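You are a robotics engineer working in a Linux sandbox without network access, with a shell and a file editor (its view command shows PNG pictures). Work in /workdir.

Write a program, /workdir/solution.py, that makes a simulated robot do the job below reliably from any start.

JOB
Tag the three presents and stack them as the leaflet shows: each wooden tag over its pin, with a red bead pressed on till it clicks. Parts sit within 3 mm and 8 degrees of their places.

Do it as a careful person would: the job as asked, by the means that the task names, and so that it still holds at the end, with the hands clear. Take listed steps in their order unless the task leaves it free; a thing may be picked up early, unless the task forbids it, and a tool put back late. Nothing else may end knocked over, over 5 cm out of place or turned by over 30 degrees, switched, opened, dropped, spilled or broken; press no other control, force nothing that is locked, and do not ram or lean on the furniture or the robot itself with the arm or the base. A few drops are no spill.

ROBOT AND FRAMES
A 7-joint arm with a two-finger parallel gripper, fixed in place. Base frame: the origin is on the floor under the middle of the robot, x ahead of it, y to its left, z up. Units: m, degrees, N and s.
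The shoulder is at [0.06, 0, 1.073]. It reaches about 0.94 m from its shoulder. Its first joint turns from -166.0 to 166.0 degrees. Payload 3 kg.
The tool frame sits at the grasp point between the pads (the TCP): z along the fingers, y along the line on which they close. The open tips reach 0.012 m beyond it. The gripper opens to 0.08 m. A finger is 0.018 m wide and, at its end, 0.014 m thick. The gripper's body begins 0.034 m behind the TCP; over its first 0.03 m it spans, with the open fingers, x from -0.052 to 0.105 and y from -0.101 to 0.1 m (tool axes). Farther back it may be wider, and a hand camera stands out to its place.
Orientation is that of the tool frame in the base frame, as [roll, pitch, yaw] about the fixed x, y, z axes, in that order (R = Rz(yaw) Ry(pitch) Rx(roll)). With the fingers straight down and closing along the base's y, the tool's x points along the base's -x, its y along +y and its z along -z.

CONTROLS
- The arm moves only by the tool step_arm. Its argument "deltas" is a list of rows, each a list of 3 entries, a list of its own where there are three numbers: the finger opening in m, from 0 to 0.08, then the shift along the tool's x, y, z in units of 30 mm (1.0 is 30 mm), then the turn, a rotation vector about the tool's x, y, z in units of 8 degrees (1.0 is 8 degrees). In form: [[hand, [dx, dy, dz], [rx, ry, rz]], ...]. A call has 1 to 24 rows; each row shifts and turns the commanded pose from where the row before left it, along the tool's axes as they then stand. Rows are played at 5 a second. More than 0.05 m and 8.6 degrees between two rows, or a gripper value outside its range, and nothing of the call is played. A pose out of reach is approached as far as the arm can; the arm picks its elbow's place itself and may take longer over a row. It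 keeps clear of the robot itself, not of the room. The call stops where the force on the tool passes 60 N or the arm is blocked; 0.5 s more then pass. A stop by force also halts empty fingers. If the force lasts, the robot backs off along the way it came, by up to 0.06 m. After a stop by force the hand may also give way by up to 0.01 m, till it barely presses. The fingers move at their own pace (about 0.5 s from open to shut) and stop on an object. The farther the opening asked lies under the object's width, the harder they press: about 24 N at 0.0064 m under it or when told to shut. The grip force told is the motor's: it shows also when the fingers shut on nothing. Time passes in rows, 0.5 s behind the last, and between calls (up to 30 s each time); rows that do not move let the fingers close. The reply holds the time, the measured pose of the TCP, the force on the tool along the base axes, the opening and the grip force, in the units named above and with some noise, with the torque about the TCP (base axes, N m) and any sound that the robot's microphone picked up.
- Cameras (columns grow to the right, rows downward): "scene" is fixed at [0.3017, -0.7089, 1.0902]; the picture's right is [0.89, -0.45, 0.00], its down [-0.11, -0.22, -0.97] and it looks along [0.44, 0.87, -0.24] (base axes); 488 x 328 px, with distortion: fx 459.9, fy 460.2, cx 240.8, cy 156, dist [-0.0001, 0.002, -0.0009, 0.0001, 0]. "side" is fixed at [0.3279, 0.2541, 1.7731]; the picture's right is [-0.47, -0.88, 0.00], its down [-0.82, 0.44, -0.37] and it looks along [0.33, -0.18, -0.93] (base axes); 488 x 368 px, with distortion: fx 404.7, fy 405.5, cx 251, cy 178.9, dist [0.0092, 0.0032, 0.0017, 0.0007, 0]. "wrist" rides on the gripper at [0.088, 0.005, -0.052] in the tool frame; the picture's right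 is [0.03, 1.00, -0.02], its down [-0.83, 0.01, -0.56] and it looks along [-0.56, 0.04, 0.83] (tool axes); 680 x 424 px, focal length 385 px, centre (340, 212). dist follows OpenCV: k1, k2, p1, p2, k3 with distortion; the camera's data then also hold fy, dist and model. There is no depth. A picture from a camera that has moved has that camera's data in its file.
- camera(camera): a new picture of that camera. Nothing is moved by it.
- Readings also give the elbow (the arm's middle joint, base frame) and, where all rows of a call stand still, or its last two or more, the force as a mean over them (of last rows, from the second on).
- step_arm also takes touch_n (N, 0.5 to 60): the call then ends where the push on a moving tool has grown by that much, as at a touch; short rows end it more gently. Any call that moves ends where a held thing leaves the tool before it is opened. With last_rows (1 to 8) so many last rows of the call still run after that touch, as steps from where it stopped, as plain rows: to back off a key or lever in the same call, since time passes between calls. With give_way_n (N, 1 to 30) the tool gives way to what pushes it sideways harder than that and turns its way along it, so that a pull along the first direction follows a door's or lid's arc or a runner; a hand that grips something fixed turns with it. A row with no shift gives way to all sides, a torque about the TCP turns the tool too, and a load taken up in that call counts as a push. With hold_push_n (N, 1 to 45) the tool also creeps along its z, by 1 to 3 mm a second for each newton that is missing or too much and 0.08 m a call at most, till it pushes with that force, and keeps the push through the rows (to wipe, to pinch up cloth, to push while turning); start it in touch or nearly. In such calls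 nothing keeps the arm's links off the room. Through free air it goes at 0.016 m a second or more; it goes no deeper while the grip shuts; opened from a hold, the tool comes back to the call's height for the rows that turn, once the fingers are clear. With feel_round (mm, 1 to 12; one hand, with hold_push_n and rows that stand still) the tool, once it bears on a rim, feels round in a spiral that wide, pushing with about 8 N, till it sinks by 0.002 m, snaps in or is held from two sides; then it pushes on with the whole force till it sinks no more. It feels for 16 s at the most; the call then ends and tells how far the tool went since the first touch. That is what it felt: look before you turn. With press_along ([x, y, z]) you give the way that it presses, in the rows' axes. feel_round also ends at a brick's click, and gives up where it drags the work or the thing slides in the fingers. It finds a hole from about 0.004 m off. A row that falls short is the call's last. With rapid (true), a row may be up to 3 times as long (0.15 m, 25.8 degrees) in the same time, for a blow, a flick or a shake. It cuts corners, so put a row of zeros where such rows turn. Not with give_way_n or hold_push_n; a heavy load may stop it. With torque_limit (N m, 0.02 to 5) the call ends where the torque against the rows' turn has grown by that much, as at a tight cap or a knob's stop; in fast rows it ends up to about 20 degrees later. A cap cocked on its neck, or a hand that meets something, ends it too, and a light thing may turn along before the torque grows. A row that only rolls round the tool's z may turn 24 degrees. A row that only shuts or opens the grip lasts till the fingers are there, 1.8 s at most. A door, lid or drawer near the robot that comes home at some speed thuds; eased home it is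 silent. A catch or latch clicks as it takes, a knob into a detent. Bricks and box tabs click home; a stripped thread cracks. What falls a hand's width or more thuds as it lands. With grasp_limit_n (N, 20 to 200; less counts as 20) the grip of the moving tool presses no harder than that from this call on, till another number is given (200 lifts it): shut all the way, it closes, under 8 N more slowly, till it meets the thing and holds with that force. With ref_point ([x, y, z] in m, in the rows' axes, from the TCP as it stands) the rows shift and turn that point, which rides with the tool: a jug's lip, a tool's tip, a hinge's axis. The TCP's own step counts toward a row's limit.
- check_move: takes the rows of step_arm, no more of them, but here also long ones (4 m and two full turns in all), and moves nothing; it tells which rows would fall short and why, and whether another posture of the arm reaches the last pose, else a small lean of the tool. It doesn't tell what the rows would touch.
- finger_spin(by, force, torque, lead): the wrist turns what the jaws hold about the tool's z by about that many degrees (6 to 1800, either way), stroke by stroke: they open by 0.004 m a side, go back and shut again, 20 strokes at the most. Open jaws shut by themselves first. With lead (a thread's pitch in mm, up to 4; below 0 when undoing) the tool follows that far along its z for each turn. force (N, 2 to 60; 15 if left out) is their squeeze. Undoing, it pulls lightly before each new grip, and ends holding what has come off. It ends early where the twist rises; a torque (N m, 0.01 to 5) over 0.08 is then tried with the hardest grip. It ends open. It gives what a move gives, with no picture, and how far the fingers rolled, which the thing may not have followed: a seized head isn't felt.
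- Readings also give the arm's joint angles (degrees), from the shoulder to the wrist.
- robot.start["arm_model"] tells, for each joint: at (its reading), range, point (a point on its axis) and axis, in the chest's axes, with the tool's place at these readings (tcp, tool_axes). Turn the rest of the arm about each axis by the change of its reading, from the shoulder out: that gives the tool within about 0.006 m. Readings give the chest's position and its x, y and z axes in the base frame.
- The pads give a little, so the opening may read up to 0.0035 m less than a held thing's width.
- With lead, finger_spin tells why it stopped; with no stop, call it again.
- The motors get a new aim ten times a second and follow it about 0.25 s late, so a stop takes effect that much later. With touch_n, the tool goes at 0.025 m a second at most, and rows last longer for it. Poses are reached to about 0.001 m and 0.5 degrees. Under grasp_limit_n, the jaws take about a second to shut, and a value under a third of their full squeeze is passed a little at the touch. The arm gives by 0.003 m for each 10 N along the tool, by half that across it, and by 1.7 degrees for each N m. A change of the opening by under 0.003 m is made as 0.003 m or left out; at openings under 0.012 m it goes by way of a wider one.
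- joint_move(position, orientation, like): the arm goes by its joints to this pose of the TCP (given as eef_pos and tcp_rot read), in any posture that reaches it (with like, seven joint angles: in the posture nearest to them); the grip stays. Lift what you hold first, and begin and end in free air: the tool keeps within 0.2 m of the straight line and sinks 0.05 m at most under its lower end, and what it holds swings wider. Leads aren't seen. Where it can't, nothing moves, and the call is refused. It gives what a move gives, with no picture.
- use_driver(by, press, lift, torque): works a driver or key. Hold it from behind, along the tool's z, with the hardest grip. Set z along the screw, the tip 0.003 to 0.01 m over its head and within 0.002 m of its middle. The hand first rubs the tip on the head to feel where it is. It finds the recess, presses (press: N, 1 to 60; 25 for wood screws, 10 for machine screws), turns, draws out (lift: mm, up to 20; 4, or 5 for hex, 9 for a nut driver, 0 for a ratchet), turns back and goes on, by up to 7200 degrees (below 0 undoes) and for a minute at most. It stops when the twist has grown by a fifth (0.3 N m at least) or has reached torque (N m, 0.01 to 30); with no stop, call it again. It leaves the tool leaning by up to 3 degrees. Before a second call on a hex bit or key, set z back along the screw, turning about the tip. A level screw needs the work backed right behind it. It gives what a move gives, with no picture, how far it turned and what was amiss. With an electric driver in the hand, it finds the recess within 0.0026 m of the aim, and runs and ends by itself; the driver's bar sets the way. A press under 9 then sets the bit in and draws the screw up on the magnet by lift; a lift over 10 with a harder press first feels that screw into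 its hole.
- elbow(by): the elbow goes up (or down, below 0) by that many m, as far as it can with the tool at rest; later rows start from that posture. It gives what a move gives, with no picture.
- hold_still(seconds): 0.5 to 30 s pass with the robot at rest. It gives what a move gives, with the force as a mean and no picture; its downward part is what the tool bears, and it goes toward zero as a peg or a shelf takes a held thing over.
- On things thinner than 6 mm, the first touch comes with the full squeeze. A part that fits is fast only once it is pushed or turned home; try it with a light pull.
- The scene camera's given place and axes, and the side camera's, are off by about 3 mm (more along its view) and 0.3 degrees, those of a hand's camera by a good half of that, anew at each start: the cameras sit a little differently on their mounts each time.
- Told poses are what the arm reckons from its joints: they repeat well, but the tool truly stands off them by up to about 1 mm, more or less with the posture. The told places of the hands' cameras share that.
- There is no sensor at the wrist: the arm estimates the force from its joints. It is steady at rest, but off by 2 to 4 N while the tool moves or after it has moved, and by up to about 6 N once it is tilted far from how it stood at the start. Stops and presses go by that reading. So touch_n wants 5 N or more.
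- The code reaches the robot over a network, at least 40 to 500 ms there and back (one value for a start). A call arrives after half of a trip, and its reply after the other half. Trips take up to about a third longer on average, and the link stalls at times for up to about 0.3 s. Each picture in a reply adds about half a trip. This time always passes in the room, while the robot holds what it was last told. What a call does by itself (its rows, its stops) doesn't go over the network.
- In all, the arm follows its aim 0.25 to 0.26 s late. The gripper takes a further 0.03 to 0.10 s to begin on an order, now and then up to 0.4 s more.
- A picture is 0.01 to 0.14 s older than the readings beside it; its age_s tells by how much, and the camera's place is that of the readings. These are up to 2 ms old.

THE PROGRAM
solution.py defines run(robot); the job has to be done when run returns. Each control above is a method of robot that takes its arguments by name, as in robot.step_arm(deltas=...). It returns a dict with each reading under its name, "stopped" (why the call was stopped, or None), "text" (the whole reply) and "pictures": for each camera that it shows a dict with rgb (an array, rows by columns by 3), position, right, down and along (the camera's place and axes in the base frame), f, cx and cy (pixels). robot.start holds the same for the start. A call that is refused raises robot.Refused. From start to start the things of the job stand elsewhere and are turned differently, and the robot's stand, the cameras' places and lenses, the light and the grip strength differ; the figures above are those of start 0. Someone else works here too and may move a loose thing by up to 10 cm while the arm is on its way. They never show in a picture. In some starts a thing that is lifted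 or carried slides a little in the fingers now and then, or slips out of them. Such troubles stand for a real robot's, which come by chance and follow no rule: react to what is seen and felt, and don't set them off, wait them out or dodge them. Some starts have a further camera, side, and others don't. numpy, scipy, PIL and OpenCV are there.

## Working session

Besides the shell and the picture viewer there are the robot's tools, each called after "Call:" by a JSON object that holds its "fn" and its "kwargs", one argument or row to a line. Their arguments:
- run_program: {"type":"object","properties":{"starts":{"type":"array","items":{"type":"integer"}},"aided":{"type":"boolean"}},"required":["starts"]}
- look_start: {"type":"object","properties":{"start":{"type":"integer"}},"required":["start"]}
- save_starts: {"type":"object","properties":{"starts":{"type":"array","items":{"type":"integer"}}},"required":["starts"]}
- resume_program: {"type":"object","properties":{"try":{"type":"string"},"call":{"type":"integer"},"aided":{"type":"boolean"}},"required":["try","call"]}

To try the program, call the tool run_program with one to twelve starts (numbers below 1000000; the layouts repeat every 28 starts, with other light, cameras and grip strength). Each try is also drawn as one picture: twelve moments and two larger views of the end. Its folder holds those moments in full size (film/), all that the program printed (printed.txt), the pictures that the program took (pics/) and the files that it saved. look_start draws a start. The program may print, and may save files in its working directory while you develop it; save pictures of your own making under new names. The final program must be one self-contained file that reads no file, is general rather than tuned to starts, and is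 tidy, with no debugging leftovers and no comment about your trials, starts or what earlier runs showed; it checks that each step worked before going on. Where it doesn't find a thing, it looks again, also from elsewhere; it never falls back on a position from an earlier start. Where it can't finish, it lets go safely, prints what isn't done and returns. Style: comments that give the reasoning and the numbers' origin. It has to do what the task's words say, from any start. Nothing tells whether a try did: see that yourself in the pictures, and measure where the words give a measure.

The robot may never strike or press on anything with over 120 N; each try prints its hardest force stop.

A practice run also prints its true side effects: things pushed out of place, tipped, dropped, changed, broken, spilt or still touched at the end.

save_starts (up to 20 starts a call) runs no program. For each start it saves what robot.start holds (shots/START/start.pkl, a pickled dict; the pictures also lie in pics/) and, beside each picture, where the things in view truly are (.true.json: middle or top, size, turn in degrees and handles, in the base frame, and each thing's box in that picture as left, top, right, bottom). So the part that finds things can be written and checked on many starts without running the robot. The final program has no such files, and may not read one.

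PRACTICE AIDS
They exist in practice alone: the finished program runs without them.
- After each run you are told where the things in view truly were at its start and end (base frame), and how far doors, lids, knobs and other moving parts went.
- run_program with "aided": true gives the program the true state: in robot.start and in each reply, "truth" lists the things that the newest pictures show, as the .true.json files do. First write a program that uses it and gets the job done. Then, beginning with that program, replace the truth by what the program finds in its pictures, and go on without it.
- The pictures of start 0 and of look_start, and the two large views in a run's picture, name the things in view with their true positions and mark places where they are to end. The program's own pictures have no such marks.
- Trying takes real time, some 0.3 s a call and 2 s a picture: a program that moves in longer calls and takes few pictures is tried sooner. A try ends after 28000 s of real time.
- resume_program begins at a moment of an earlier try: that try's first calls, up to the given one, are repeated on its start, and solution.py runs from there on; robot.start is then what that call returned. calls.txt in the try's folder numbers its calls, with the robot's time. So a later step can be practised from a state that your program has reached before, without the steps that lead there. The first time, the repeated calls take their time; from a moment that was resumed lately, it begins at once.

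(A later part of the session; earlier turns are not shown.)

```bash
cd /workdir/dev && cat p/70_job.py
```

```text
# ---------------------------------------------------------------- the job

RELEASE = 8 * MM            # how much wider than a part the fingers open to leave it
HOVER = 30 * MM             # the height of the last look before a grasp
PRESS_LIMIT = 52            # N: push fits take up to 42, and the arm stops itself at 60


class Setback(Exception):
    """A step hasn't worked; it is begun again with a new look."""


class Job:
    def __init__(self, robot):
        self.robot = robot
        self.arm = Arm(robot)
        self.scene = Scene()
        self.held = None        # the part in the hand,
        self.hold = None        # the tool's pose in that part's frame,
        self.held_width = 0.0   # and the opening with which it was taken
        self.fallen = None      # a part that has slipped out and is yet to be found

    # ------------------------------------------------------------ getting about

    def travel(self, target, opening=None):
        """Go up, over everything that is in the way, and down to `target`."""
        arm, scene = self.arm, self.scene
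        load = scene.load_of(self.held) if self.held else []
        points = [HAND_POINTS, finger_points(arm.width), finger_points(opening or arm.width)]
        points += [apply(inv(arm.tool), part.body().surface(0.01)) for part in load]
        points, obstacles = np.vstack(points), scene.obstacles(load)
        path = arm.sweep(target)
        allowed = max(scene.trespass(path[0]), scene.trespass(target)) + 0.015
        heights = []
        for tool in path:
            height = tool[2, 3] + max(0, 0.01 - clearance(apply(tool, points), obstacles, 0.02))
            if scene.trespass(tool) > allowed:      # the palm then passes over a bottle's height
                height = max(height, scene.board.frame[2, 3] + 0.25)
            heights.append(height)
        # Without dips, and up one step early, since the arm cuts corners.
        heights = ndimage.maximum_filter1d(heights, 3)
        heights = np.minimum(np.maximum.accumulate(heights),
                             np.maximum.accumulate(heights[::-1])[::-1])
        path = [shifted(tool, UP * (z - tool[2, 3])) for tool, z in zip(path, heights)]
        arm.aim = arm.tool
        if heights[0] > arm.tool[2, 3] + 0.02:
            self.check(arm.move(path[0]))
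        if opening is not None:
            arm.opening = min(opening, WIDE)
        if clearance(apply(target, points), obstacles, 0.02) > 0.01:
            self.check(arm.move(*path, target, rest=1))
        else:
            self.check(arm.move(*path))
            self.check(arm.move(target, rest=1, touch_n=10))
        arm.lift_elbow()

    def check(self, stopped):
        """Follow the held part after a move; see that it is still there and the move complete."""
        part = self.held
        if part:
            self.scene.update(part, self.arm.tool @ inv(self.hold))
            if stopped:
                self.arm.grip(0)
            if self.arm.width < self.held_width / 3:
                self.held, self.fallen, part.tumbled = None, part, isinstance(part, Bead)
                raise Setback(f"the {part.name} slipped out of the fingers")
        if stopped:
            raise Setback(f"the arm was stopped ({stopped})")

    def look_at(self, point, distance, heading):
        self.travel(self.arm.view_pose(point, distance, heading), None if self.held else WIDE)
        return self.arm.look()

    # ------------------------------------------------------------ finding things

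    def overview(self, angle):
        """A picture of a table of usual height, over the whole depth of the arm's reach."""
        return self.look_at(polar(angle, 0.62, 0.75), 0.5, angle)

    def first_sight(self):
        """Find the brown present, beginning where the room's camera is pointed."""
        brown = self.scene.brown
        camera = self.robot.start["pictures"]["scene"]
        aim = max(range(-150, 151, 5), key=lambda angle:
                  unit(polar(angle, 0.7, 0.75) - camera["position"]) @ camera["along"])
        for angle in aim + np.array([0, 25, -25, 50, -50, 80, -80, 110, -110, 145, -145]):
            if abs(angle) < 160:
                view = self.overview(angle)
                table = level_pose(polar(angle, 0.66, 0.75), angle)
                fit = self.scene.best_fit(brown, view, search_part([view], brown, table, (0.3, 0.35)))
                if fit and fit.count > 250 and tilt_of(fit.frame) < 10:
                    brown.frame = fit.frame
                    return view
        raise Setback("the brown present is nowhere to be seen")

    def calibrate(self, views):
        """Fit the camera's mounting and the kit's size to pictures of the brown present."""
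        brown = self.scene.brown
        # The first picture has told its direction; its distance goes with its size.
        eye, first, trials = views[0].camera[:3, 3], brown.mm, []
        for brown.mm in first * np.arange(0.92, 1.13, 0.02):
            guess = level_pose(eye + (brown.frame[:3, 3] - eye) * brown.mm / first,
                               yaw_of(brown.frame))
            trials.append((fit_part(views, brown, guess, (5, 5, 5, 1, 1, 2), (12, 8, 5)), brown.mm))
        fit, brown.mm = max(trials, key=lambda trial: trial[0].score)
        fit = fit_part(views, brown, fit.frame, (20, 20, 20, 1, 1, 5),
                       (12, 10, 8, 5, 3, 3, 2, 2, 2, 2), calibrate=True)
        scores = [fit_part([view], brown, fit.frame, [0.001] * 6, (2,)).score for view in views]
        trace("calibrated", brown.mm * 1e3, self.arm.optics.correction[:3, 3] * 1e3, fit.frame, np.array(scores))
        if min(scores) < 0.45:
            brown.mm, self.arm.optics.correction = first, np.eye(4)
            raise Setback("the pictures of the brown present don't agree")
        brown.frame = fit.frame
        for part in (*self.scene.parts, self.scene.board):
            part.mm = brown.mm

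    def touch_off(self):
        """Pictures can't tell how high the camera sits over the fingertips: feel it."""
        arm, brown = self.arm, self.scene.brown
        top = brown.frame[:3, 3]
        self.travel(hand_pose(top + UP * (TIP + 12 * MM), azimuth(top)), 0.0)
        arm.sink(28 * MM, 2 * MM, 6)
        error = arm.tool[2, 3] - TIP - top[2]
        arm.rise(HOVER)
        trace("touch", error * 1e3)
        if abs(error) > 10 * MM:
            raise Setback("the brown present's top isn't where it was seen")
        arm.optics.correction = shifted(arm.optics.correction, -error * arm.mount[2, :3])
        brown.frame = level_pose(top + UP * error, yaw_of(brown.frame))

    def survey(self):
        self.scene = Scene()
        self.arm.optics.correction = np.eye(4)
        views = [self.first_sight()]
        top = self.scene.brown.frame[:3, 3]
        angle = azimuth(top)
        side = np.copysign(20, azimuth(self.arm.tool[:3, 3]) - angle)
        views += [self.overview(angle + side), self.overview(angle - side)]
        # Near and far pictures tell the size; turning the hand tells where the camera sits.
        self.calibrate(views + [self.look_at(top, distance, angle + turn)
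                                for distance, turn in ((0.2, -80), (0.3, 30), (0.24, 140))])
        self.touch_off()
        self.take_stock(views)

    def take_stock(self, views):
        """Find the board in some overviews, and then all that lies about on it."""
        scene, brown, board = self.scene, self.scene.brown, self.scene.board
        table = level_pose(brown.at(UP * (brown.low + board.low)), azimuth(brown.middle()) - 90)
        fits = [fit_part(views, board, guess, (20, 20, 0.001, 0.001, 0.001, 5),
                         (20, 12, 8, 5, 3, 2), brown.blocks())
                for guess in search_part(views, board, table, (0.3, 0.25))]
        fit = max(fits, key=lambda fit: fit.score, default=None)
        trace("board", [(f.score, f.count) for f in fits], fit.frame)
        if fit is None or fit.score < 0.3:
            raise Setback("the board isn't to be seen")
        board.frame = fit.frame

        sightings = [(spot, self.look_at(spot, 0.38, azimuth(spot)))
                     for spot in board.at([(-240, 0, 0), (240, 0, 0)])]
        if not any(scene.measure(brown, view) for _, view in sightings[::-1]):
            self.find(brown)
        for part in self.undone():
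            fits = [scene.search(part, view, spot, 0.27, [board.frame[2, 3]])
                    for spot, view in sightings]
            if any(fits) and not part.placed:
                part.frame = max(filter(None, fits),
                                 key=lambda fit: (scene.credit(fit.frame), fit.evidence)).frame
        for part in scene.parts:
            if part.frame is None:
                self.find(part)
        # The board's outline doesn't tell its ends apart; the tags are at the end with the fittings.
        if sum(apply(inv(board.frame), tag.middle())[0] for tag in scene.tags) < 0:
            board.frame = board.frame @ level_pose((0, 0, 0), 180)

    def find(self, part):
        """Look for a part round its last place, from several sides, then all over the board."""
        scene = self.scene
        spots = list(scene.board.at([(x, 0, 0) for x in (-330, -110, 110, 330)]))
        looks = [(spot, 0.36, turn) for turn in (0, 90) for spot in spots]
        if part.frame is not None:
            last = np.r_[part.middle()[:2], scene.board.frame[2, 3] + 0.02]
            looks = [(last, 0.33, turn) for turn in (0, 90, 180, -90)] + looks
        for spot, distance, turn in looks:
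            view = self.look_at(spot, distance, azimuth(spot) + turn)
            # A search bears 2 cm of error in height, so the stack's three storeys will do.
            levels = scene.board.frame[2, 3] + np.arange(3) * Present.HEIGHT * part.mm
            fit = scene.search(part, view, spot, 0.24, levels, part.OTHER_RESTS)
            if fit:
                known = part.frame
                scene.update(part, fit.frame)
                if self.sees(part, azimuth(spot) + turn + 35):      # a wrong pose fits one side only
                    return
                scene.update(part, known)
        raise Setback(f"the {part.name} is nowhere to be seen")

    def sees(self, part, heading):
        near = 0.3 if part is self.scene.brown else 0.2
        return self.scene.measure(part, self.look_at(part.middle(), near, heading))

    def locate(self, part, heading):
        if not self.sees(part, heading):
            self.find(part)

    # ------------------------------------------------------------ taking and leaving

    def seize(self, part, grasp):
        arm, scene = self.arm, self.scene
        planned = part.frame @ grasp.pose
        top = part.frame[:3, 2] * (1 if tilt_of(part.frame) < 120 else -1)
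        hover = unit(UP + top) * HOVER      # clear both of a leaning part and of its neighbours
        self.travel(shifted(planned, hover), grasp.opening)
        seen = scene.measure(part, arm.look())
        target = part.frame @ grasp.pose
        if not seen or apart(planned, target)[0] > 6 * MM:
            raise Setback(f"the {part.name} isn't where it was")
        self.check(arm.settle(shifted(target, hover), 1 * MM))
        down = shifted(arm.tool, hover * (target - arm.tool)[2, 3] / hover[2])
        if grasp.kind == "flat":
            # Only 3 mm of edge stand up: feel for the ground, then just clear it.
            arm.move(down, shifted(down, -UP * 6 * MM), stride=4 * MM, touch_n=6)
            if arm.tool[2, 3] > target[2, 3] + 1.5 * MM:
                raise Setback(f"the fingers met something at the {part.name}")
            if arm.tool[2, 3] > target[2, 3] - 2.5 * MM:
                arm.rise(arm.tool[2, 3] - arm.aim[2, 3] + 0.4 * MM)
            else:       # the tag lies on something narrow, over which the fingers have to shut
                arm.settle(target, 1.5 * MM, above=0.3 * MM)
        else:
            self.check(arm.move(down, stride=4 * MM, touch_n=8))
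        arm.grip(0)
        # The pads give by up to 3.5 mm, and a tag may shift into a narrower hold.
        if not max(0.3 * grasp.width, grasp.width - 7 * MM) < arm.width < grasp.width + 5 * MM:
            arm.grip(grasp.opening)
            raise Setback(f"the fingers missed the {part.name}")

    def take(self, part, grasp):
        self.seize(part, grasp)
        missed = (inv(part.frame @ grasp.pose) @ self.arm.tool)[:3, 3] * (1, 0, 1)
        self.held, self.hold, self.held_width = part, grasp.held @ pose(missed), self.arm.width
        part.placed = False
        self.check(self.arm.rise(0.02))
        self.measure_held(self.arm.look())

    def measure_held(self, view):
        self.check(None)
        if not self.scene.measure(self.held, view, held=True):
            raise Setback(f"the {self.held.name} isn't seen in the fingers")
        trace("hold change", self.hold @ inv(self.arm.tool) @ self.held.frame)
        self.hold = inv(self.held.frame) @ self.arm.tool

    def let_go(self):
        self.check(None)
        self.held = None
        self.arm.grip(self.arm.width + RELEASE + 1 * MM)
        if lies_low(self.arm.tool):     # what tips over then follows the palm down
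            self.arm.move(self.arm.aim @ pose(-UP * HOVER), stride=0.01, touch_n=10)
        self.arm.rise(HOVER)

    def put_aside(self):
        """Leave the held part on a free piece of the board."""
        arm, part = self.arm, self.held
        held = part.set_down(self.hold) @ self.hold
        place = self.scene.free_place(part, held, self.held_width)
        if place is None:
            raise Setback(f"there is no room on the board for the {part.name}")
        target = place @ held
        tread = np.cross(target[:3, 1], UP) * part.ROLL
        trace("note aside", part.name, tilt_of(part.set_down(self.hold)), lean_of(target), twist_of(target))
        self.travel(shifted(target, UP * 0.012 - tread))
        arm.sink(0.014, force=6)
        if part.tumbled:
            arm.move(shifted(arm.aim, 2 * tread), stride=3 * MM, hold_push_n=6)
            arm.aim = arm.tool
        self.let_go()

    def bring(self, gap):
        """Carry the held part to `gap` above its goal; gives the tool's pose at the goal.

        Part and base are measured in one picture, so that errors of arm and camera cancel.
        """
        part, scene, arm = self.held, self.scene, self.arm
        turn = None
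        for _ in range(5):
            efforts = {each: scene.leaving_effort(part, part.goal(each), self.hold, self.held_width)
                       for each in part.TURNS}
            if turn is None or efforts[turn] > min(efforts.values()) + 1:
                turn = min(efforts, key=efforts.get)
            if efforts[turn] == np.inf:
                raise Setback(f"the {part.name} can't be put in place as it is held")
            planned = part.goal(turn) @ self.hold
            self.travel(shifted(planned, UP * gap))
            view = arm.look()
            self.measure_held(view)
            if not scene.confirm(part.base, view):
                if isinstance(part, Present):       # in the hand, it hides too much for a search
                    raise Setback(f"the {part.base.name} isn't where it was")
                self.find(scene.brown)
                if part.base is not scene.brown:
                    self.locate(part.base, azimuth(part.base.middle()))
            elif apart(planned, part.goal(turn) @ self.hold)[0] < 4 * MM:
                return part.goal(turn) @ self.hold
        raise Setback(f"the {part.name} couldn't be lined up")

    def set_present(self):
        arm = self.arm
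        target = self.bring(HOVER)
        self.check(arm.settle(shifted(target, UP * 4 * MM), 0.4 * MM))
        arm.sink(arm.tool[2, 3] - target[2, 3] + 1.5 * MM, 2 * MM, 6)
        self.let_go()

    def thread_tag(self):
        arm, tag = self.arm, self.held
        pin = Present.PIN_HEIGHT * tag.mm
        for _ in range(4):
            target = self.bring(pin + 6 * MM)
            self.check(arm.settle(shifted(target, UP * (pin + 2 * MM)), 0.3 * MM,
                                  inv(self.hold)[:3, 3]))
            room = self.scene.room_under(arm.tool, [arm.width + RELEASE], tag)
            stopped = arm.sink(min(room, arm.tool[2, 3] - target[2, 3]) - 0.7 * MM, 1.5 * MM, 6)
            # A tag that has met the pin's tip swings up in the fingers with hardly any force.
            self.measure_held(arm.look())
            aside, above, _ = tag.error()
            trace("threaded", stopped, np.array(tag.error()) * (1e3, 1e3, 1))
            if aside < 1.8 * MM and above < pin - 2.5 * MM:
                return self.let_go()
            self.check(arm.rise(pin + 6 * MM))
        raise Setback(f"the {tag.name} didn't go over its pin")

    def swivel(self, tag, grasp):
        """Turn a tag that is on its pin without lifting it, since a bead may hold it there."""
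        self.seize(tag, grasp)
        turn, hold = wrap(yaw_of(tag.goal()) - yaw_of(tag.frame)), inv(tag.frame) @ self.arm.tool
        frames = [tag.frame @ level_pose((0, 0, 0), angle)
                  for angle in np.linspace(0, turn, 3 + int(abs(turn) / 4))]
        self.arm.move(*[frame @ hold for frame in frames], touch_n=8)
        tag.frame = self.arm.tool @ inv(hold)
        self.let_go()

    def thread_bead(self):
        arm, bead = self.arm, self.held
        pin = (Present.PIN_HEIGHT - Tag.THICKNESS) * bead.mm
        target = self.bring(pin + 12 * MM)
        # The bore catches the pin from about 1 mm off. Sliding round on the pin's tip would
        # drag the light present along, so further tries are made in hops.
        hops = [(0, 0)] + [(1.4, angle) for angle in (0, 180, 60, 240, 120, 300)]
        hops += [(2.7, angle) for angle in (0, 180, 30, 210, 150, 330, 90, 270)]
        for radius, angle in hops:
            spot = target @ pose(rot(UP * angle) @ (radius * MM, 0, 0))
            self.check(arm.settle(shifted(spot, UP * (pin + 2.5 * MM)), 0.3 * MM,
                                  inv(self.hold)[:3, 3]))
            arm.sink(arm.tool[2, 3] - spot[2, 3] - 2 * MM, 1.2 * MM, 5)
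            trace("bead down", radius, angle, (arm.tool - spot)[:3, 3] * 1e3)
            if arm.tool[2, 3] < spot[2, 3] + pin / 2:
                return self.let_go()
            arm.rise(spot[2, 3] + pin + 2.5 * MM - arm.aim[2, 3])
        bead.tumbled = True
        raise Setback("the bead didn't go over its pin")

    def press(self, bead):
        """Press a bead home with the shut fingertips; in a grip it would slide at 14 N."""
        arm = self.arm
        top = bead.goal()[:3, 3] + UP * (Bead.RADIUS + Bead.CLICK_WAY) * bead.mm
        poses = [hand_pose(top + UP * TIP, yaw_of(goal)) for goal in bead.goals()]
        target = min(poses, key=lambda tool: apart(tool, arm.tool)[1] / 200
                     + self.scene.effort(shifted(tool, -UP * 4 * MM), [0], bead))
        self.travel(shifted(target, UP * 0.015), 0.0)
        arm.settle(shifted(target, UP * 3 * MM), 0.5 * MM)
        start, idle, clicks = arm.tool, arm.force, arm.clicks
        for _ in range(24):
            push = arm.force - idle
            if arm.clicks > clicks or push[2] > PRESS_LIMIT or arm.tool[2, 3] < target[2, 3] - 7 * MM:
                break
            # The arm yields 1 mm to 1.8 N and bends outward by a sixth of that. Unless the aim
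            # makes up for it, and for sideways push and drift, the present is dragged along.
            down = np.clip((PRESS_LIMIT - push[2]) / 3, 1, 3) * MM
            aside = 0.1 * MM * push + 0.7 * (start - arm.tool)[:3, 3]
            if push[2] > 2:
                aside -= outward(top) * down / 6
            if arm.move(shifted(arm.aim, aside * (1, 1, 0) - UP * down), stride=2 * MM, rest=2):
                break
        if arm.clicks > clicks:
            bead.clicked, bead.frame = True, bead.goal()
        arm.move(start, stride=4 * MM)
        arm.rise(HOVER)

    # ------------------------------------------------------------ the steps

    def make_workable(self, kind):
        """Draw the brown present by its pin to where parts of a kind can be taken and put on."""
        scene, arm, brown = self.scene, self.arm, self.scene.brown
        grasps = brown.pin_grasps(1.5 + Tag.THICKNESS * scene.tags[0].placed,
                                  2 * Bead.RADIUS if scene.beads[0].placed else 3)
        home = scene.board.frame
        for _ in range(6):
            wanted = scene.room_wanted([part for part in self.undone() if isinstance(part, kind)])
            if scene.awkwardness(brown.frame, wanted) < 0:
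                return
            pull = scene.best_pull(wanted)
            trace("pull", pull * 1e3, scene.awkwardness(brown.frame, wanted), len(wanted))
            grasp = scene.best_grasp(brown, grasps, [shifted(brown.frame, pull)])
            if grasp is None or norm(pull) < 8 * MM or apart(home, scene.board.frame)[0] > 0.015:
                return
            # The board lies loose and may come along. So the hand takes most of the weight off
            # it, and goes 35 mm at most before the next look.
            self.seize(brown, grasp)
            start = arm.tool
            arm.rise(4 * MM)
            arm.move(shifted(arm.aim, pull / np.ceil(norm(pull) / 0.0351)), stride=5 * MM, touch_n=15)
            arm.rise(-4 * MM)
            scene.update(brown, shifted(brown.frame, (arm.tool - start)[:3, 3] * (1, 1, 0)))
            arm.grip(grasp.opening)
            arm.rise(HOVER)
            angle = azimuth(brown.middle())
            self.locate(brown, angle)
            self.take_stock([self.overview(angle + side) for side in (-20, 20)])

    def relay(self, part, grasps):
        """Get a part out into the open."""
        grasp = self.scene.best_grasp(part, grasps)
        trace("relay", part.name, desc(part, grasp), "tilt", tilt_of(part.frame))
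        if grasp:
            self.take(part, grasp)
            return self.put_aside()
        plan = isinstance(part, Tag) and self.scene.best_slide(part)
        if not plan:
            raise Setback(f"the {part.name} can't be gripped where it lies")
        self.slide(part, *plan)

    def slide(self, tag, touch, way):
        """Draw a tag along under the shut fingertips, which grip it better than the ground does."""
        arm = self.arm
        trace("note slide", way * 1e3, lean_of(touch))
        self.travel(shifted(touch, UP * 0.015), 0.0)
        arm.sink(0.03, force=5)
        start = arm.tool
        arm.move(shifted(start, way), stride=4 * MM, hold_push_n=5)
        tag.frame = shifted(tag.frame, (arm.tool - start)[:3, 3])
        arm.aim = arm.tool
        arm.rise(HOVER)

    def stand_up(self, bead):
        """Set a bead on its foot. Between the pads it turns like a wheel, and rolled over the board
        it stops on its flat if that lies near the tread. So it is rolled in several directions."""
        for angle in (0, 90, 45, 135):
            self.locate(bead, azimuth(bead.middle()) + twist_of(self.arm.tool))
            tread = rot(UP * angle)[0]
            self.relay(bead, [grasp._replace(cost=grasp.cost + 6 * abs(grasp.pose[:3, 1] @ tread))
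                              for grasp in bead.grasps(4)])
        bead.tumbled = False

    def transfer(self, part):
        """Take a part to its goal; by way of the board if no one grasp serves both ends."""
        scene = self.scene
        for _ in range(4):
            grasp = scene.best_grasp(part, part.grasps(), part.goals())
            heading = azimuth(part.middle()) + (twist_of(part.frame @ grasp.pose) if grasp else 0)
            self.locate(part, heading)
            if part.in_place(0.8):
                return
            grasp = scene.best_grasp(part, part.grasps(), part.goals())
            trace("grasp", part.name, desc(part, grasp))
            if grasp and isinstance(part, Tag) and all(part.error()[:2] < 2.5 * MM):
                return self.swivel(part, grasp)
            if part.tumbled:
                self.stand_up(part)
            elif grasp is None:
                self.relay(part, part.relay_grasps())
            else:
                self.take(part, grasp)
                put_on = {Present: self.set_present, Tag: self.thread_tag, Bead: self.thread_bead}
                return put_on[type(part)]()
        raise Setback(f"the {part.name} can't be gripped so that it goes in place")

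    def verify(self, part):
        """Look at a part that the hand has just left on its base."""
        tool = self.arm.tool
        view = self.look_at(part.middle(), 0.18, azimuth(tool[:3, 3]) + twist_of(tool))
        part.placed = False
        part.placed = (self.scene.confirm(part.base, view) and self.scene.measure(part, view)
                       and part.in_place())
        trace("VERIFY", part.name, part.placed, np.array(part.error()) * (1e3, 1e3, 1))
        part.tumbled = isinstance(part, Bead) and not part.placed
        if not part.placed:
            raise Setback(f"the {part.name} doesn't sit right on the {part.base.name}")

    def install(self, part):
        self.make_workable(type(part))
        if not part.placed:
            clicks = self.arm.clicks
            self.transfer(part)
            if isinstance(part, Bead):
                part.clicked |= self.arm.clicks > clicks
            self.verify(part)
        if isinstance(part, Bead) and not part.clicked:
            self.press(part)
            if not part.clicked:
                self.verify(part)
                raise Setback(f"the bead on the {part.base.name} didn't click")

    def inspect(self):
        """Measure the whole stack anew, from further sides for what the first doesn't show."""
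        scene = self.scene
        if self.fallen:
            self.find(self.fallen)
            self.fallen = None
        unseen = [part for part in scene.load_of(scene.brown) if not part.clicked]
        middle = scene.brown.at(UP * 25)
        headings = sorted(yaw_of(scene.brown.frame) + np.array([-90, 90]),
                          key=lambda heading: abs(wrap(heading - azimuth(middle) - TWIST_MIDDLE)))
        for heading in (headings[0], yaw_of(scene.brown.frame), headings[1]):
            if unseen:
                view = self.look_at(middle, 0.25, heading)
                unseen = [part for part in unseen if not scene.measure(part, view)
                          or (part.base and not part.in_place())]
        [trace("INSPECT", part.name, part in unseen, np.array(part.error()) * (1e3, 1e3, 1)) for part in scene.parts[1:6] if part.placed and (part in unseen or not self.undone())]
        if scene.brown in unseen:
            self.find(scene.brown)
            raise Setback("the stack has been moved")
        for part in unseen:
            part.placed = False

    def recover(self):
        """After a setback: get clear, with an empty hand."""
        self.arm.rise(0.02)
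        try:
            self.check(None)
            if self.held:
                self.put_aside()
        except Setback:
            if self.held:
                self.arm.sink(0.15, force=6)
                self.held = None
                self.arm.grip(self.arm.width + RELEASE)
                self.arm.rise(HOVER)

    def persist(self, step, tries):
        for left in reversed(range(tries)):
            try:
                return step()
            except Setback as setback:
                trace("SETBACK", setback)
                self.recover()
                if not left:
                    raise
                print(f"Trying again: {setback}.")

    def undone(self):
        return [part for part in self.scene.parts[1:]
                if not part.placed or (isinstance(part, Bead) and not part.clicked)]

    def assemble(self):
        """Take the leaflet's steps in turn, with a look at the whole stack before and after each."""
        self.inspect()
        for _ in range(7):
            undone = self.undone()
            for part in undone:
                if type(part) is type(undone[0]):
                    self.install(part)
            if undone:
                self.inspect()

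    def work(self):
        self.persist(self.survey, tries=3)
        self.persist(self.assemble, tries=14)


def run(robot):
    job = Job(robot)
    try:
        job.work()
    except (Setback, robot.Refused) as reason:
        print(f"Giving up: {reason}.")
        job.recover()
    job.arm.rise(0.05)
    for part in job.undone():
        print(f"Not done: the {part.name} on the {part.base.name}.")
    if not job.undone():
        print("Done: the presents are stacked and tagged, and all three beads have clicked.")
```

```bash
cd /workdir/dev && cat p/30_vision.py; head -20 p/20_outlines.py | cut -c1-160
```

```text
# ---------------------------------------------------------------- the parts

class Part:
    """A thing of the job: the edges by which it is known, and where it was last seen.

    Its measures are nominal mm, of which each is `mm` metres long in this kit.
    An edge sample has a point, a tangent and a direction across the edge. If it
    is `signed`, the colour mix `channel` falls in that direction; else any
    contrast will do. `faces` are the two normals that decide whether it shows.
    """
    base = None                 # the part that it is to sit on
    seat = np.zeros(3)          # where on that
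    placed = False              # whether it has been seen there,
    clicked = False             # and whether it is fast there
    tumbled = False             # whether it may lie any way up, for all that pictures show
    ROLL = 0                    # how far to either side it is rolled when it is put down
    SLACK = 20, 20, 20, 10, 10, 10      # how freely a fit may shift (mm) and turn it
    SURE_SCORE = 0.85           # from this share of matched edges on, no better fit is sought
    MIN_COUNT = 20              # so many edge samples show that it is where it was expected
    CANDIDATES = 4              # how many likely places a search examines
    PLAIN = False               # whether `channel` falls across all its edges, seen blurred
    OTHER_RESTS = []            # the turns from upright with which it may lie after a fall
    TURNS = [(0, 0, 0)]         # the ways in which it may be turned when it is put in place

    def __init__(self, name, low, high, channel):
        self.name = name
        self.low, self.high = np.array(low, float), np.array(high, float)
        self.channel = np.array(channel, np.float32)
        self.mm = 0.96 * MM     # kits come a few percent under nominal; this is measured later
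        self.frame = None
        self.samples = []

    def add_edge(self, a, b, across, faces, signed, spacing, radius=0.0):
        count = max(1, round(norm(b - a) / spacing))
        for share in (np.arange(count) + 0.5) / count:
            self.samples.append((a + (b - a) * share, unit(b - a), across, *faces, signed, radius))

    def add_loop(self, corners, spacing):
        corners = np.c_[corners, np.zeros(len(corners))]
        for a, b in zip(corners, np.roll(corners, -1, 0)):
            self.add_edge(a, b, unit(np.cross(b - a, UP)), (UP, UP), True, spacing)

    def finish(self, inset, outset):
        (self.points, self.tangents, self.across, self.face_a, self.face_b,
         self.signed, self.radius) = (np.array(column) for column in zip(*self.samples))
        self.patches = -inset, outset       # how far across its edges colours are sampled

    def edges(self, eye):
        """Point, tangent, way across and signedness of the edges seen from `eye`."""
        sight = unit(eye - self.points)
        a, b = (sight * self.face_a).sum(1), (sight * self.face_b).sum(1)
        # Marks need a face that isn't seen edge-on; a rounded edge counts only as outline.
        shown = np.where(self.signed, a > 0.25, a * b < 0)
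        out = unit(np.cross(self.tangents, sight))
        out *= np.sign((out * self.across).sum(1))[:, None]
        points = self.points + out * self.radius[:, None]
        return points[shown], self.tangents[shown], self.across[shown], self.signed[shown]

    @staticmethod
    def likeness(profile):
        """A weight for each place in the lines of colours that are sampled across its edges."""
        return 1

    def at(self, points):
        return apply(self.frame, np.asarray(points) * self.mm)

    def middle(self):
        return self.at((self.low + self.high) / 2)

    def body(self):
        return Block(self.frame, self.low * self.mm, self.high * self.mm)

    def blocks(self):
        return [self.body()]

    def relay_grasps(self):
        """The grasps with which it can at least be laid elsewhere."""
        return self.grasps()

    def set_down(self, held):
        """The least tilt, over an edge of its foot, at which a hand that has it clears the ground."""
        corners = Block(np.eye(4), self.low * self.mm, self.high * self.mm).surface(1)
        for lean in range(0, 95, 5):
            turn = rot(-unit(lean_of(held)) * lean)
            edge = min(corners, key=lambda corner: turn[2] @ corner)
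            tilt = pose(edge, turn) @ pose(-edge)
            tool = tilt @ held
            clear = apply(tool, HAND_POINTS)[:, 2].min() > edge[2] + 3 * MM and tool[2, 2] < 0.05
            if clear and (lean >= 25 or not lies_low(tool)):    # from 25 degrees all falls upright
                break
        return tilt

    def goal(self, turn=(0, 0, 0)):
        return self.base.frame @ pose(self.seat * self.mm, rot(turn))

    def goals(self):
        return [self.goal(turn) for turn in self.TURNS]

    def error(self, point=(0, 0, 0)):
        """How far a point of it is from its goal: sideways, in height, and the part's angle."""
        shift = apply(inv(self.goal()), self.at(point)) - np.multiply(point, self.mm)
        return np.array([norm(shift[:2]), abs(shift[2]), apart(self.goal(), self.frame)[1]])

    def in_place(self, lenience=1.0):
        return all(self.error((self.low + self.high) / 2) < np.array(self.TOLERANCE) * lenience)


class Present(Part):
    """A box with a pin where its two ribbons cross; its origin is the middle of its top."""
    HEIGHT, ROUNDING, PIN_HEIGHT, RIBBON = 45.0, 2.2, 12.6, 7.6
    STEP, YAWS, MIN_SCORE = 2.2 * MM, range(0, 360, 4), 0.62
    TOLERANCE = 1.6 * MM, 2 * MM, 2.5
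    OTHER_RESTS = [(0, 90, 0), (0, -90, 0), (90, 0, 0), (-90, 0, 0)]

    def __init__(self, name, size, pin, channel, colours_fit):
        half = np.array([size[0], size[1], self.HEIGHT]) / 2
        middle = -UP * half[2]
        super().__init__(name, middle - half, middle + half, channel)
        self.pin = np.array([*pin, 0.0])
        self.colours_fit = colours_fit
        axes = np.eye(3)
        for i, j, si, sj in itertools.product(range(3), range(3), (-1, 1), (-1, 1)):
            if i == j:
                continue
            k = 3 - i - j
            face, side, run = si * axes[i], sj * axes[j], axes[k] * (half[k] - 2)
            if i < j:
                core = middle + face * (half[i] - self.ROUNDING) + side * (half[j] - self.ROUNDING)
                self.add_edge(core - run, core + run, unit(face + side), (face, side),
                              False, 3.0, self.ROUNDING)
            if j < 2 and face[2] >= 0:
                ribbon = self.RIBBON if i == 2 else self.RIBBON - 0.5
                line = middle + face * (half[i] + 0.1) + axes[j] * pin[j] + side * ribbon / 2
                stretches = [(-run, run)]
                if i == 2:
                    gap = self.RIBBON / 2 + 1
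                    stretches = [(-run, axes[k] * (pin[k] - gap)), (axes[k] * (pin[k] + gap), run)]
                for a, b in stretches:
                    self.add_edge(line + a, line + b, side, (face, face), True, 2.0)
        for side in np.array([(0.8, 0.6, 0), (-0.8, -0.6, 0)]):
            self.add_edge(self.pin + 2 * UP, self.pin + 10 * UP, side, (UP, -UP), False, 2.0, 1.4)
        self.finish(4, 5)

    def blocks(self):
        low, high = self.pin - (2, 2, 0), self.pin + (2, 2, self.PIN_HEIGHT)
        return [self.body(), Block(self.frame, low * self.mm, high * self.mm)]

    def grasps(self):
        # With the tips 20 mm deep, the shanks stay above a neighbour of the same height.
        return [grasp for along in (0, -20, 20, -40, 40)
                for grasp in grasps_at(np.array([0, along, -20]) * MM, 2 * self.high[0] * self.mm,
                                       (-90, 90), (10, 20, 30, 40), abs(along) / 25, rolls=(7, 14))]

    def pin_grasps(self, height=1.5, width=3, pitches=(15, 25, 35, 45)):
        return list(grasps_at(self.pin * self.mm + UP * height * MM, width * self.mm,
                              range(0, 360, 15), pitches, 8.0, kind="pin"))

    def relay_grasps(self):
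        # From square across its pin, the hand also rights a present that lies on its side.
        across = self.pin_grasps(3, pitches=(60, 75, 90)) if tilt_of(self.frame) > 45 else []
        return self.grasps() + self.pin_grasps() + across


class Tag(Part):
    """A flat cut-out; its origin is the middle of its hole, on the upper face."""
    THICKNESS = 3.1
    PLAIN = True
    OTHER_RESTS = [(0, 180, 0)]
    STEP, YAWS, MIN_SCORE, SURE_SCORE = 1.1 * MM, range(0, 360, 4), 0.72, 0.95
    TOLERANCE = 1.9 * MM, 2 * MM, 4.5       # the hole has 1 mm of play round the pin,
    # with which it also goes on a little askew.
    TURNS = [(0, 0, 0), (5, 0, 0), (-5, 0, 0), (0, 3, 0), (0, -3, 0), (0, 6, 0), (0, -6, 0)]

    def __init__(self, name, outlines, handles):
        loops = [np.array(loop.split(), float).reshape(-1, 2) / 10 for loop in outlines.split(";")]
        super().__init__(name, [*loops[0].min(0), -self.THICKNESS], [*loops[0].max(0), 0],
                         (1.0, 0.0, -0.6))
        self.handles = []       # middle and width of what an 18 mm pad meets at each handle's y
        for y in handles:
            x = loops[0][np.abs(loops[0][:, 1] - y) < 9.5, 0]
            self.handles.append((np.array([(x.min() + x.max()) / 2, y, -self.THICKNESS]), np.ptp(x)))
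        for loop in loops:
            self.add_loop(loop, 1.0)
        self.finish(0.8, 1.5)

    def edges(self, eye):
        # The cut sides are burnt black, so a side that faces the eye is always darker than
        # the top. Behind the other edges there may be anything.
        points = self.points - UP * self.THICKNESS * (eye[2] < 0)
        return points, self.tangents, self.across, (unit(eye - points) * self.across).sum(1) > 0.1

    def grasps(self):
        # The camera goes on the hole's side, so that it sees hole and pin together.
        grasps = []
        for rank, (point, width) in enumerate(self.handles):
            point, width = point * self.mm, width * self.mm
            grasps += grasps_at(point - UP * 3 * MM, width, (-90,), (10, 20, 30), rank / 5,
                                shifts=(2, 4, 6))
            grasps += grasps_at(point + UP * 0.6 * MM, width, (-90,), (5, 10), 3 + rank / 5,
                                kind="flat")
        return grasps

    def relay_grasps(self):
        # A tag that lies on its face is taken by one end and stood on the other, past the
        # upright, so that it falls on its back.
        grasps, face_down = [], tilt_of(self.frame) > 90
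        for point, width in self.handles:
            handle = pose((point + UP * self.THICKNESS * face_down) * self.mm,
                          rot((0, 180 * face_down, 0)))
            for grasp in grasps_at(UP * 0.6 * MM, width * self.mm, (-90, 90), (10, 15, 20), 3,
                                   shifts=(4,), kind="flat"):
                lean = tilt_of(self.set_down(handle @ grasp.held))
                if lean < 83:
                    grasps.append(grasp._replace(cost=grasp.cost + lean / 8, held=handle @ grasp.held,
                                                 pose=handle @ grasp.pose))
        return grasps

    def touches(self):
        """Ways to put the shut fingertips on it, best on its middle."""
        local, middle = inv(self.frame), (self.low + self.high) / 2
        return [touch._replace(pose=local @ touch.pose, held=local @ touch.pose, opening=0.0)
                for along in (0, -12, 12, -24, 24)
                for touch in grasps_at(self.at(middle + (0, along, 0)) + UP * 2 * MM, 0.0,
                                       range(0, 360, 20), (20, 40), abs(along) / 12)]

    @staticmethod
    def colours_fit(wood, _):
        return wood[0] > 1.1 * wood[2]


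class Bead(Part):
    """A ball with a flat, bored foot; its origin is the ball's centre."""
    RADIUS, FOOT = 9.0, 7.2
    PLAIN = True
    ROLL = 32 * MM              # a little over half its girth
    CLICK_WAY = 1.5             # it slides freely on its pin but for this last stretch
    STEP, YAWS, MIN_SCORE, SURE_SCORE = 1.8 * MM, [0], 0.62, 0.9
    MIN_COUNT, CANDIDATES = 12, 12      # the fingers leave a short arc, and much else is round
    TOLERANCE = 4 * MM, 3 * MM, 360     # if not on its pin, it lies a radius or more away
    TURNS = [(0, 0, yaw) for yaw in range(0, 360, 30)]
    SLACK = 20, 20, 1, 0.001, 0.001, 0.001      # its outline tells little of its distance

    def __init__(self):
        r = self.RADIUS
        super().__init__("red bead", (-r, -r, -self.FOOT), (r, r, r), (0.3, -1.0, 0.0))
        angles = np.linspace(0, 2 * np.pi, 60, endpoint=False)
        self.circle = np.c_[np.cos(angles), np.sin(angles)]
        self.patches = -3, 6

    def edges(self, eye):
        sight = unit(eye)
        first = unit(np.cross(sight, (0.6, 0.8, 0.0)))
        out = self.circle @ np.array([first, np.cross(sight, first)])
        sine = self.RADIUS / norm(eye)
        rim = self.RADIUS * (out * np.sqrt(max(1 - sine ** 2, 0)) + sight * sine)
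        return rim, np.cross(sight, out), out, np.zeros(len(out), bool)

    @staticmethod
    def likeness(profile):
        # It may be lighter or darker than what is behind it, but it is always redder. The cap
        # on the ratio keeps its own shading from counting.
        redness = np.log(np.minimum((profile[..., 0] + 7) / (profile[..., 1] + 7), 2.85))
        return -35 * ndimage.gaussian_filter1d(redness, 1.4, axis=1, order=1, mode="nearest") - 0.5

    def grasps(self, lowest=2):
        # With the tips higher over its foot, the hand clears what lies beside it.
        return [grasp for height in sorted({lowest, 4, 5.5})
                for grasp in grasps_at(UP * (height * MM - self.FOOT * self.mm),
                                       2 * self.RADIUS * self.mm, range(0, 360, 15), (15, 30, 40),
                                       height - lowest)]

    @staticmethod
    def colours_fit(ball, _):
        return ball[0] > 1.65 * ball[1]


class Board(Part):
    """The grey work board, darker than the table; its origin is the middle of its top."""
    STEP, YAWS = 6 * MM, range(-90, 90, 2)
    # What stands on it, as middle (x, y), size (x, y) and height, from pictures of the kit:
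    # three blocks for the tags and three studs for the beads.
    FITTINGS = ((336, 60, 18, 50, 8), (251, 60, 12, 50, 8), (176.5, 60, 18, 50, 8),
                (321, -65, 4, 4, 6), (255, -65, 4, 4, 6), (190, -65, 4, 4, 6))

    def __init__(self):
        super().__init__("board", (-380, -145, -9), (380, 145, 0), (-0.5, -0.3, -0.2))
        self.add_loop(np.array([(-1, -1), (1, -1), (1, 1), (-1, 1)]) * self.high[:2], 6.0)
        self.finish(15, 15)

    def fittings(self):
        return [Block(self.frame @ pose(np.array([x, y, 0]) * self.mm),
                      *np.array([(-a / 2, -b / 2, 0), (a / 2, b / 2, height)]) * self.mm)
                for x, y, a, b, height in self.FITTINGS]

    @staticmethod
    def colours_fit(board, table):
        return table.sum() > board.sum()


def make_kit():
    """The parts, with their sizes and places as the leaflet's view from above shows them."""
    brown = Present("brown present", (250, 150), (-78, 18), (0.7, -1.0, 0.3),
                    lambda ribbon, paper: ribbon[0] > 1.4 * ribbon[1] and paper[0] > paper[2])
    green = Present("green present", (54, 130), (0, 44), (0.4, 0.3, 0.3),
                    lambda ribbon, paper: ribbon[0] > 1.3 * paper[0] and paper[1] > paper[0])
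    starry = Present("starry present", (54, 115), (0, 37), (-0.4, -0.3, -0.3),
                     lambda ribbon, paper: paper[0] > 1.3 * ribbon[0] and ribbon[1] > ribbon[0])
    for present, x in ((green, 3), (starry, 90)):
        present.base, present.seat = brown, np.array([x, 0, Present.HEIGHT])
    # A tag's handles lie where its sides are near parallel and have no notch to catch a pad.
    tags = [Tag("reindeer tag", REINDEER_OUTLINE, (-41, -36, -46)),
            Tag("nutcracker tag", NUTCRACKER_OUTLINE, (-40, -32, -48, -13)),
            Tag("candy cane tag", CANDY_OUTLINE, (-15, -12))]
    tags[1].OTHER_RESTS = []    # the nutcracker is the same from behind
    presents = [brown, green, starry]
    beads = [Bead() for _ in presents]
    for present, tag, bead in zip(presents, tags, beads):
        tag.base, tag.seat = present, present.pin + UP * Tag.THICKNESS
        bead.base, bead.seat = present, tag.seat + UP * Bead.FOOT
    return presents, tags, beads


# ---------------------------------------------------------------- the tags' outlines
# Traced from close pictures, upright as on the leaflet: x y pairs in 0.1 mm from the middle of
# the hole. The outer loop comes first, then the cut-outs; the wood is always on the left.

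REINDEER_OUTLINE = """
    43 -538 55 -536 70 -528 95 -503 106 -481 119 -432 119 -406 116 -384 104 -353 102 -336 101
    -316 110 -263 111 -233 104 -204 96 -157 96 -125 100 -116 107 -110 135 -103 151 -93 162 -83
    180 -53 189 -10 188 -2 179 -3 126 -16 111 -23 80 -44 67 -42 64 -35 122 -5 196 30 244 59 267
    80 279 97 293 128 295 167 290 193 279 225 269 232 260 229 262 217 277 187 277 162 274 137
    268 120 261 111 254 109 249 115 252 138 250 156 240 195 219 229 210 239 202 240 196 236 196
    228 211 212 223 187 229 164 232 148 232 122 228 98 220 80 210 73 207 73 204 77 201 113 182
    165 165 188 157 189 152 185 153 178 166 156 178 120 185 87 183 68 179 56 170 45 163 42 155
    40 150 44 147 76 141 99 134 114 129 118 125 118 120 114 121 107 129 87 129 45 122 29 107 18
    72 5 65 4 60 14 61 34 56 61 45 81 35 87 28 82 36 59 35 46 30 39 2 47 -14 46 -32 40 -37 43
    -35 66 -37 71 -45 73 -50 69 -56 60 -61 31 -65 25 -80 37 -88 49 -93 60 -96 79 -95 94 -90 112
    -71 149 -70 158 -75 164 -83 163 -93 152 -106 130 -114 99 -118 58 -125 61 -152 89 -164 114
    -172 139 -174 174 -171 208 -161 250 -160 265 -166 270 -172 270 -181 258 -189 218 -191 198
    -192 146 -179 90 -185 88 -201 99 -212 113 -216 127 -218 153 -202 196 -203 205 -211 208 -222
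    199 -235 149 -240 147 -254 170 -260 197 -260 219 -267 222 -270 217 -270 209 -263 169 -252
    135 -242 116 -230 100 -200 68 -161 48 -154 42 -155 20 -152 2 -142 -31 -135 -44 -116 -67 -97
```

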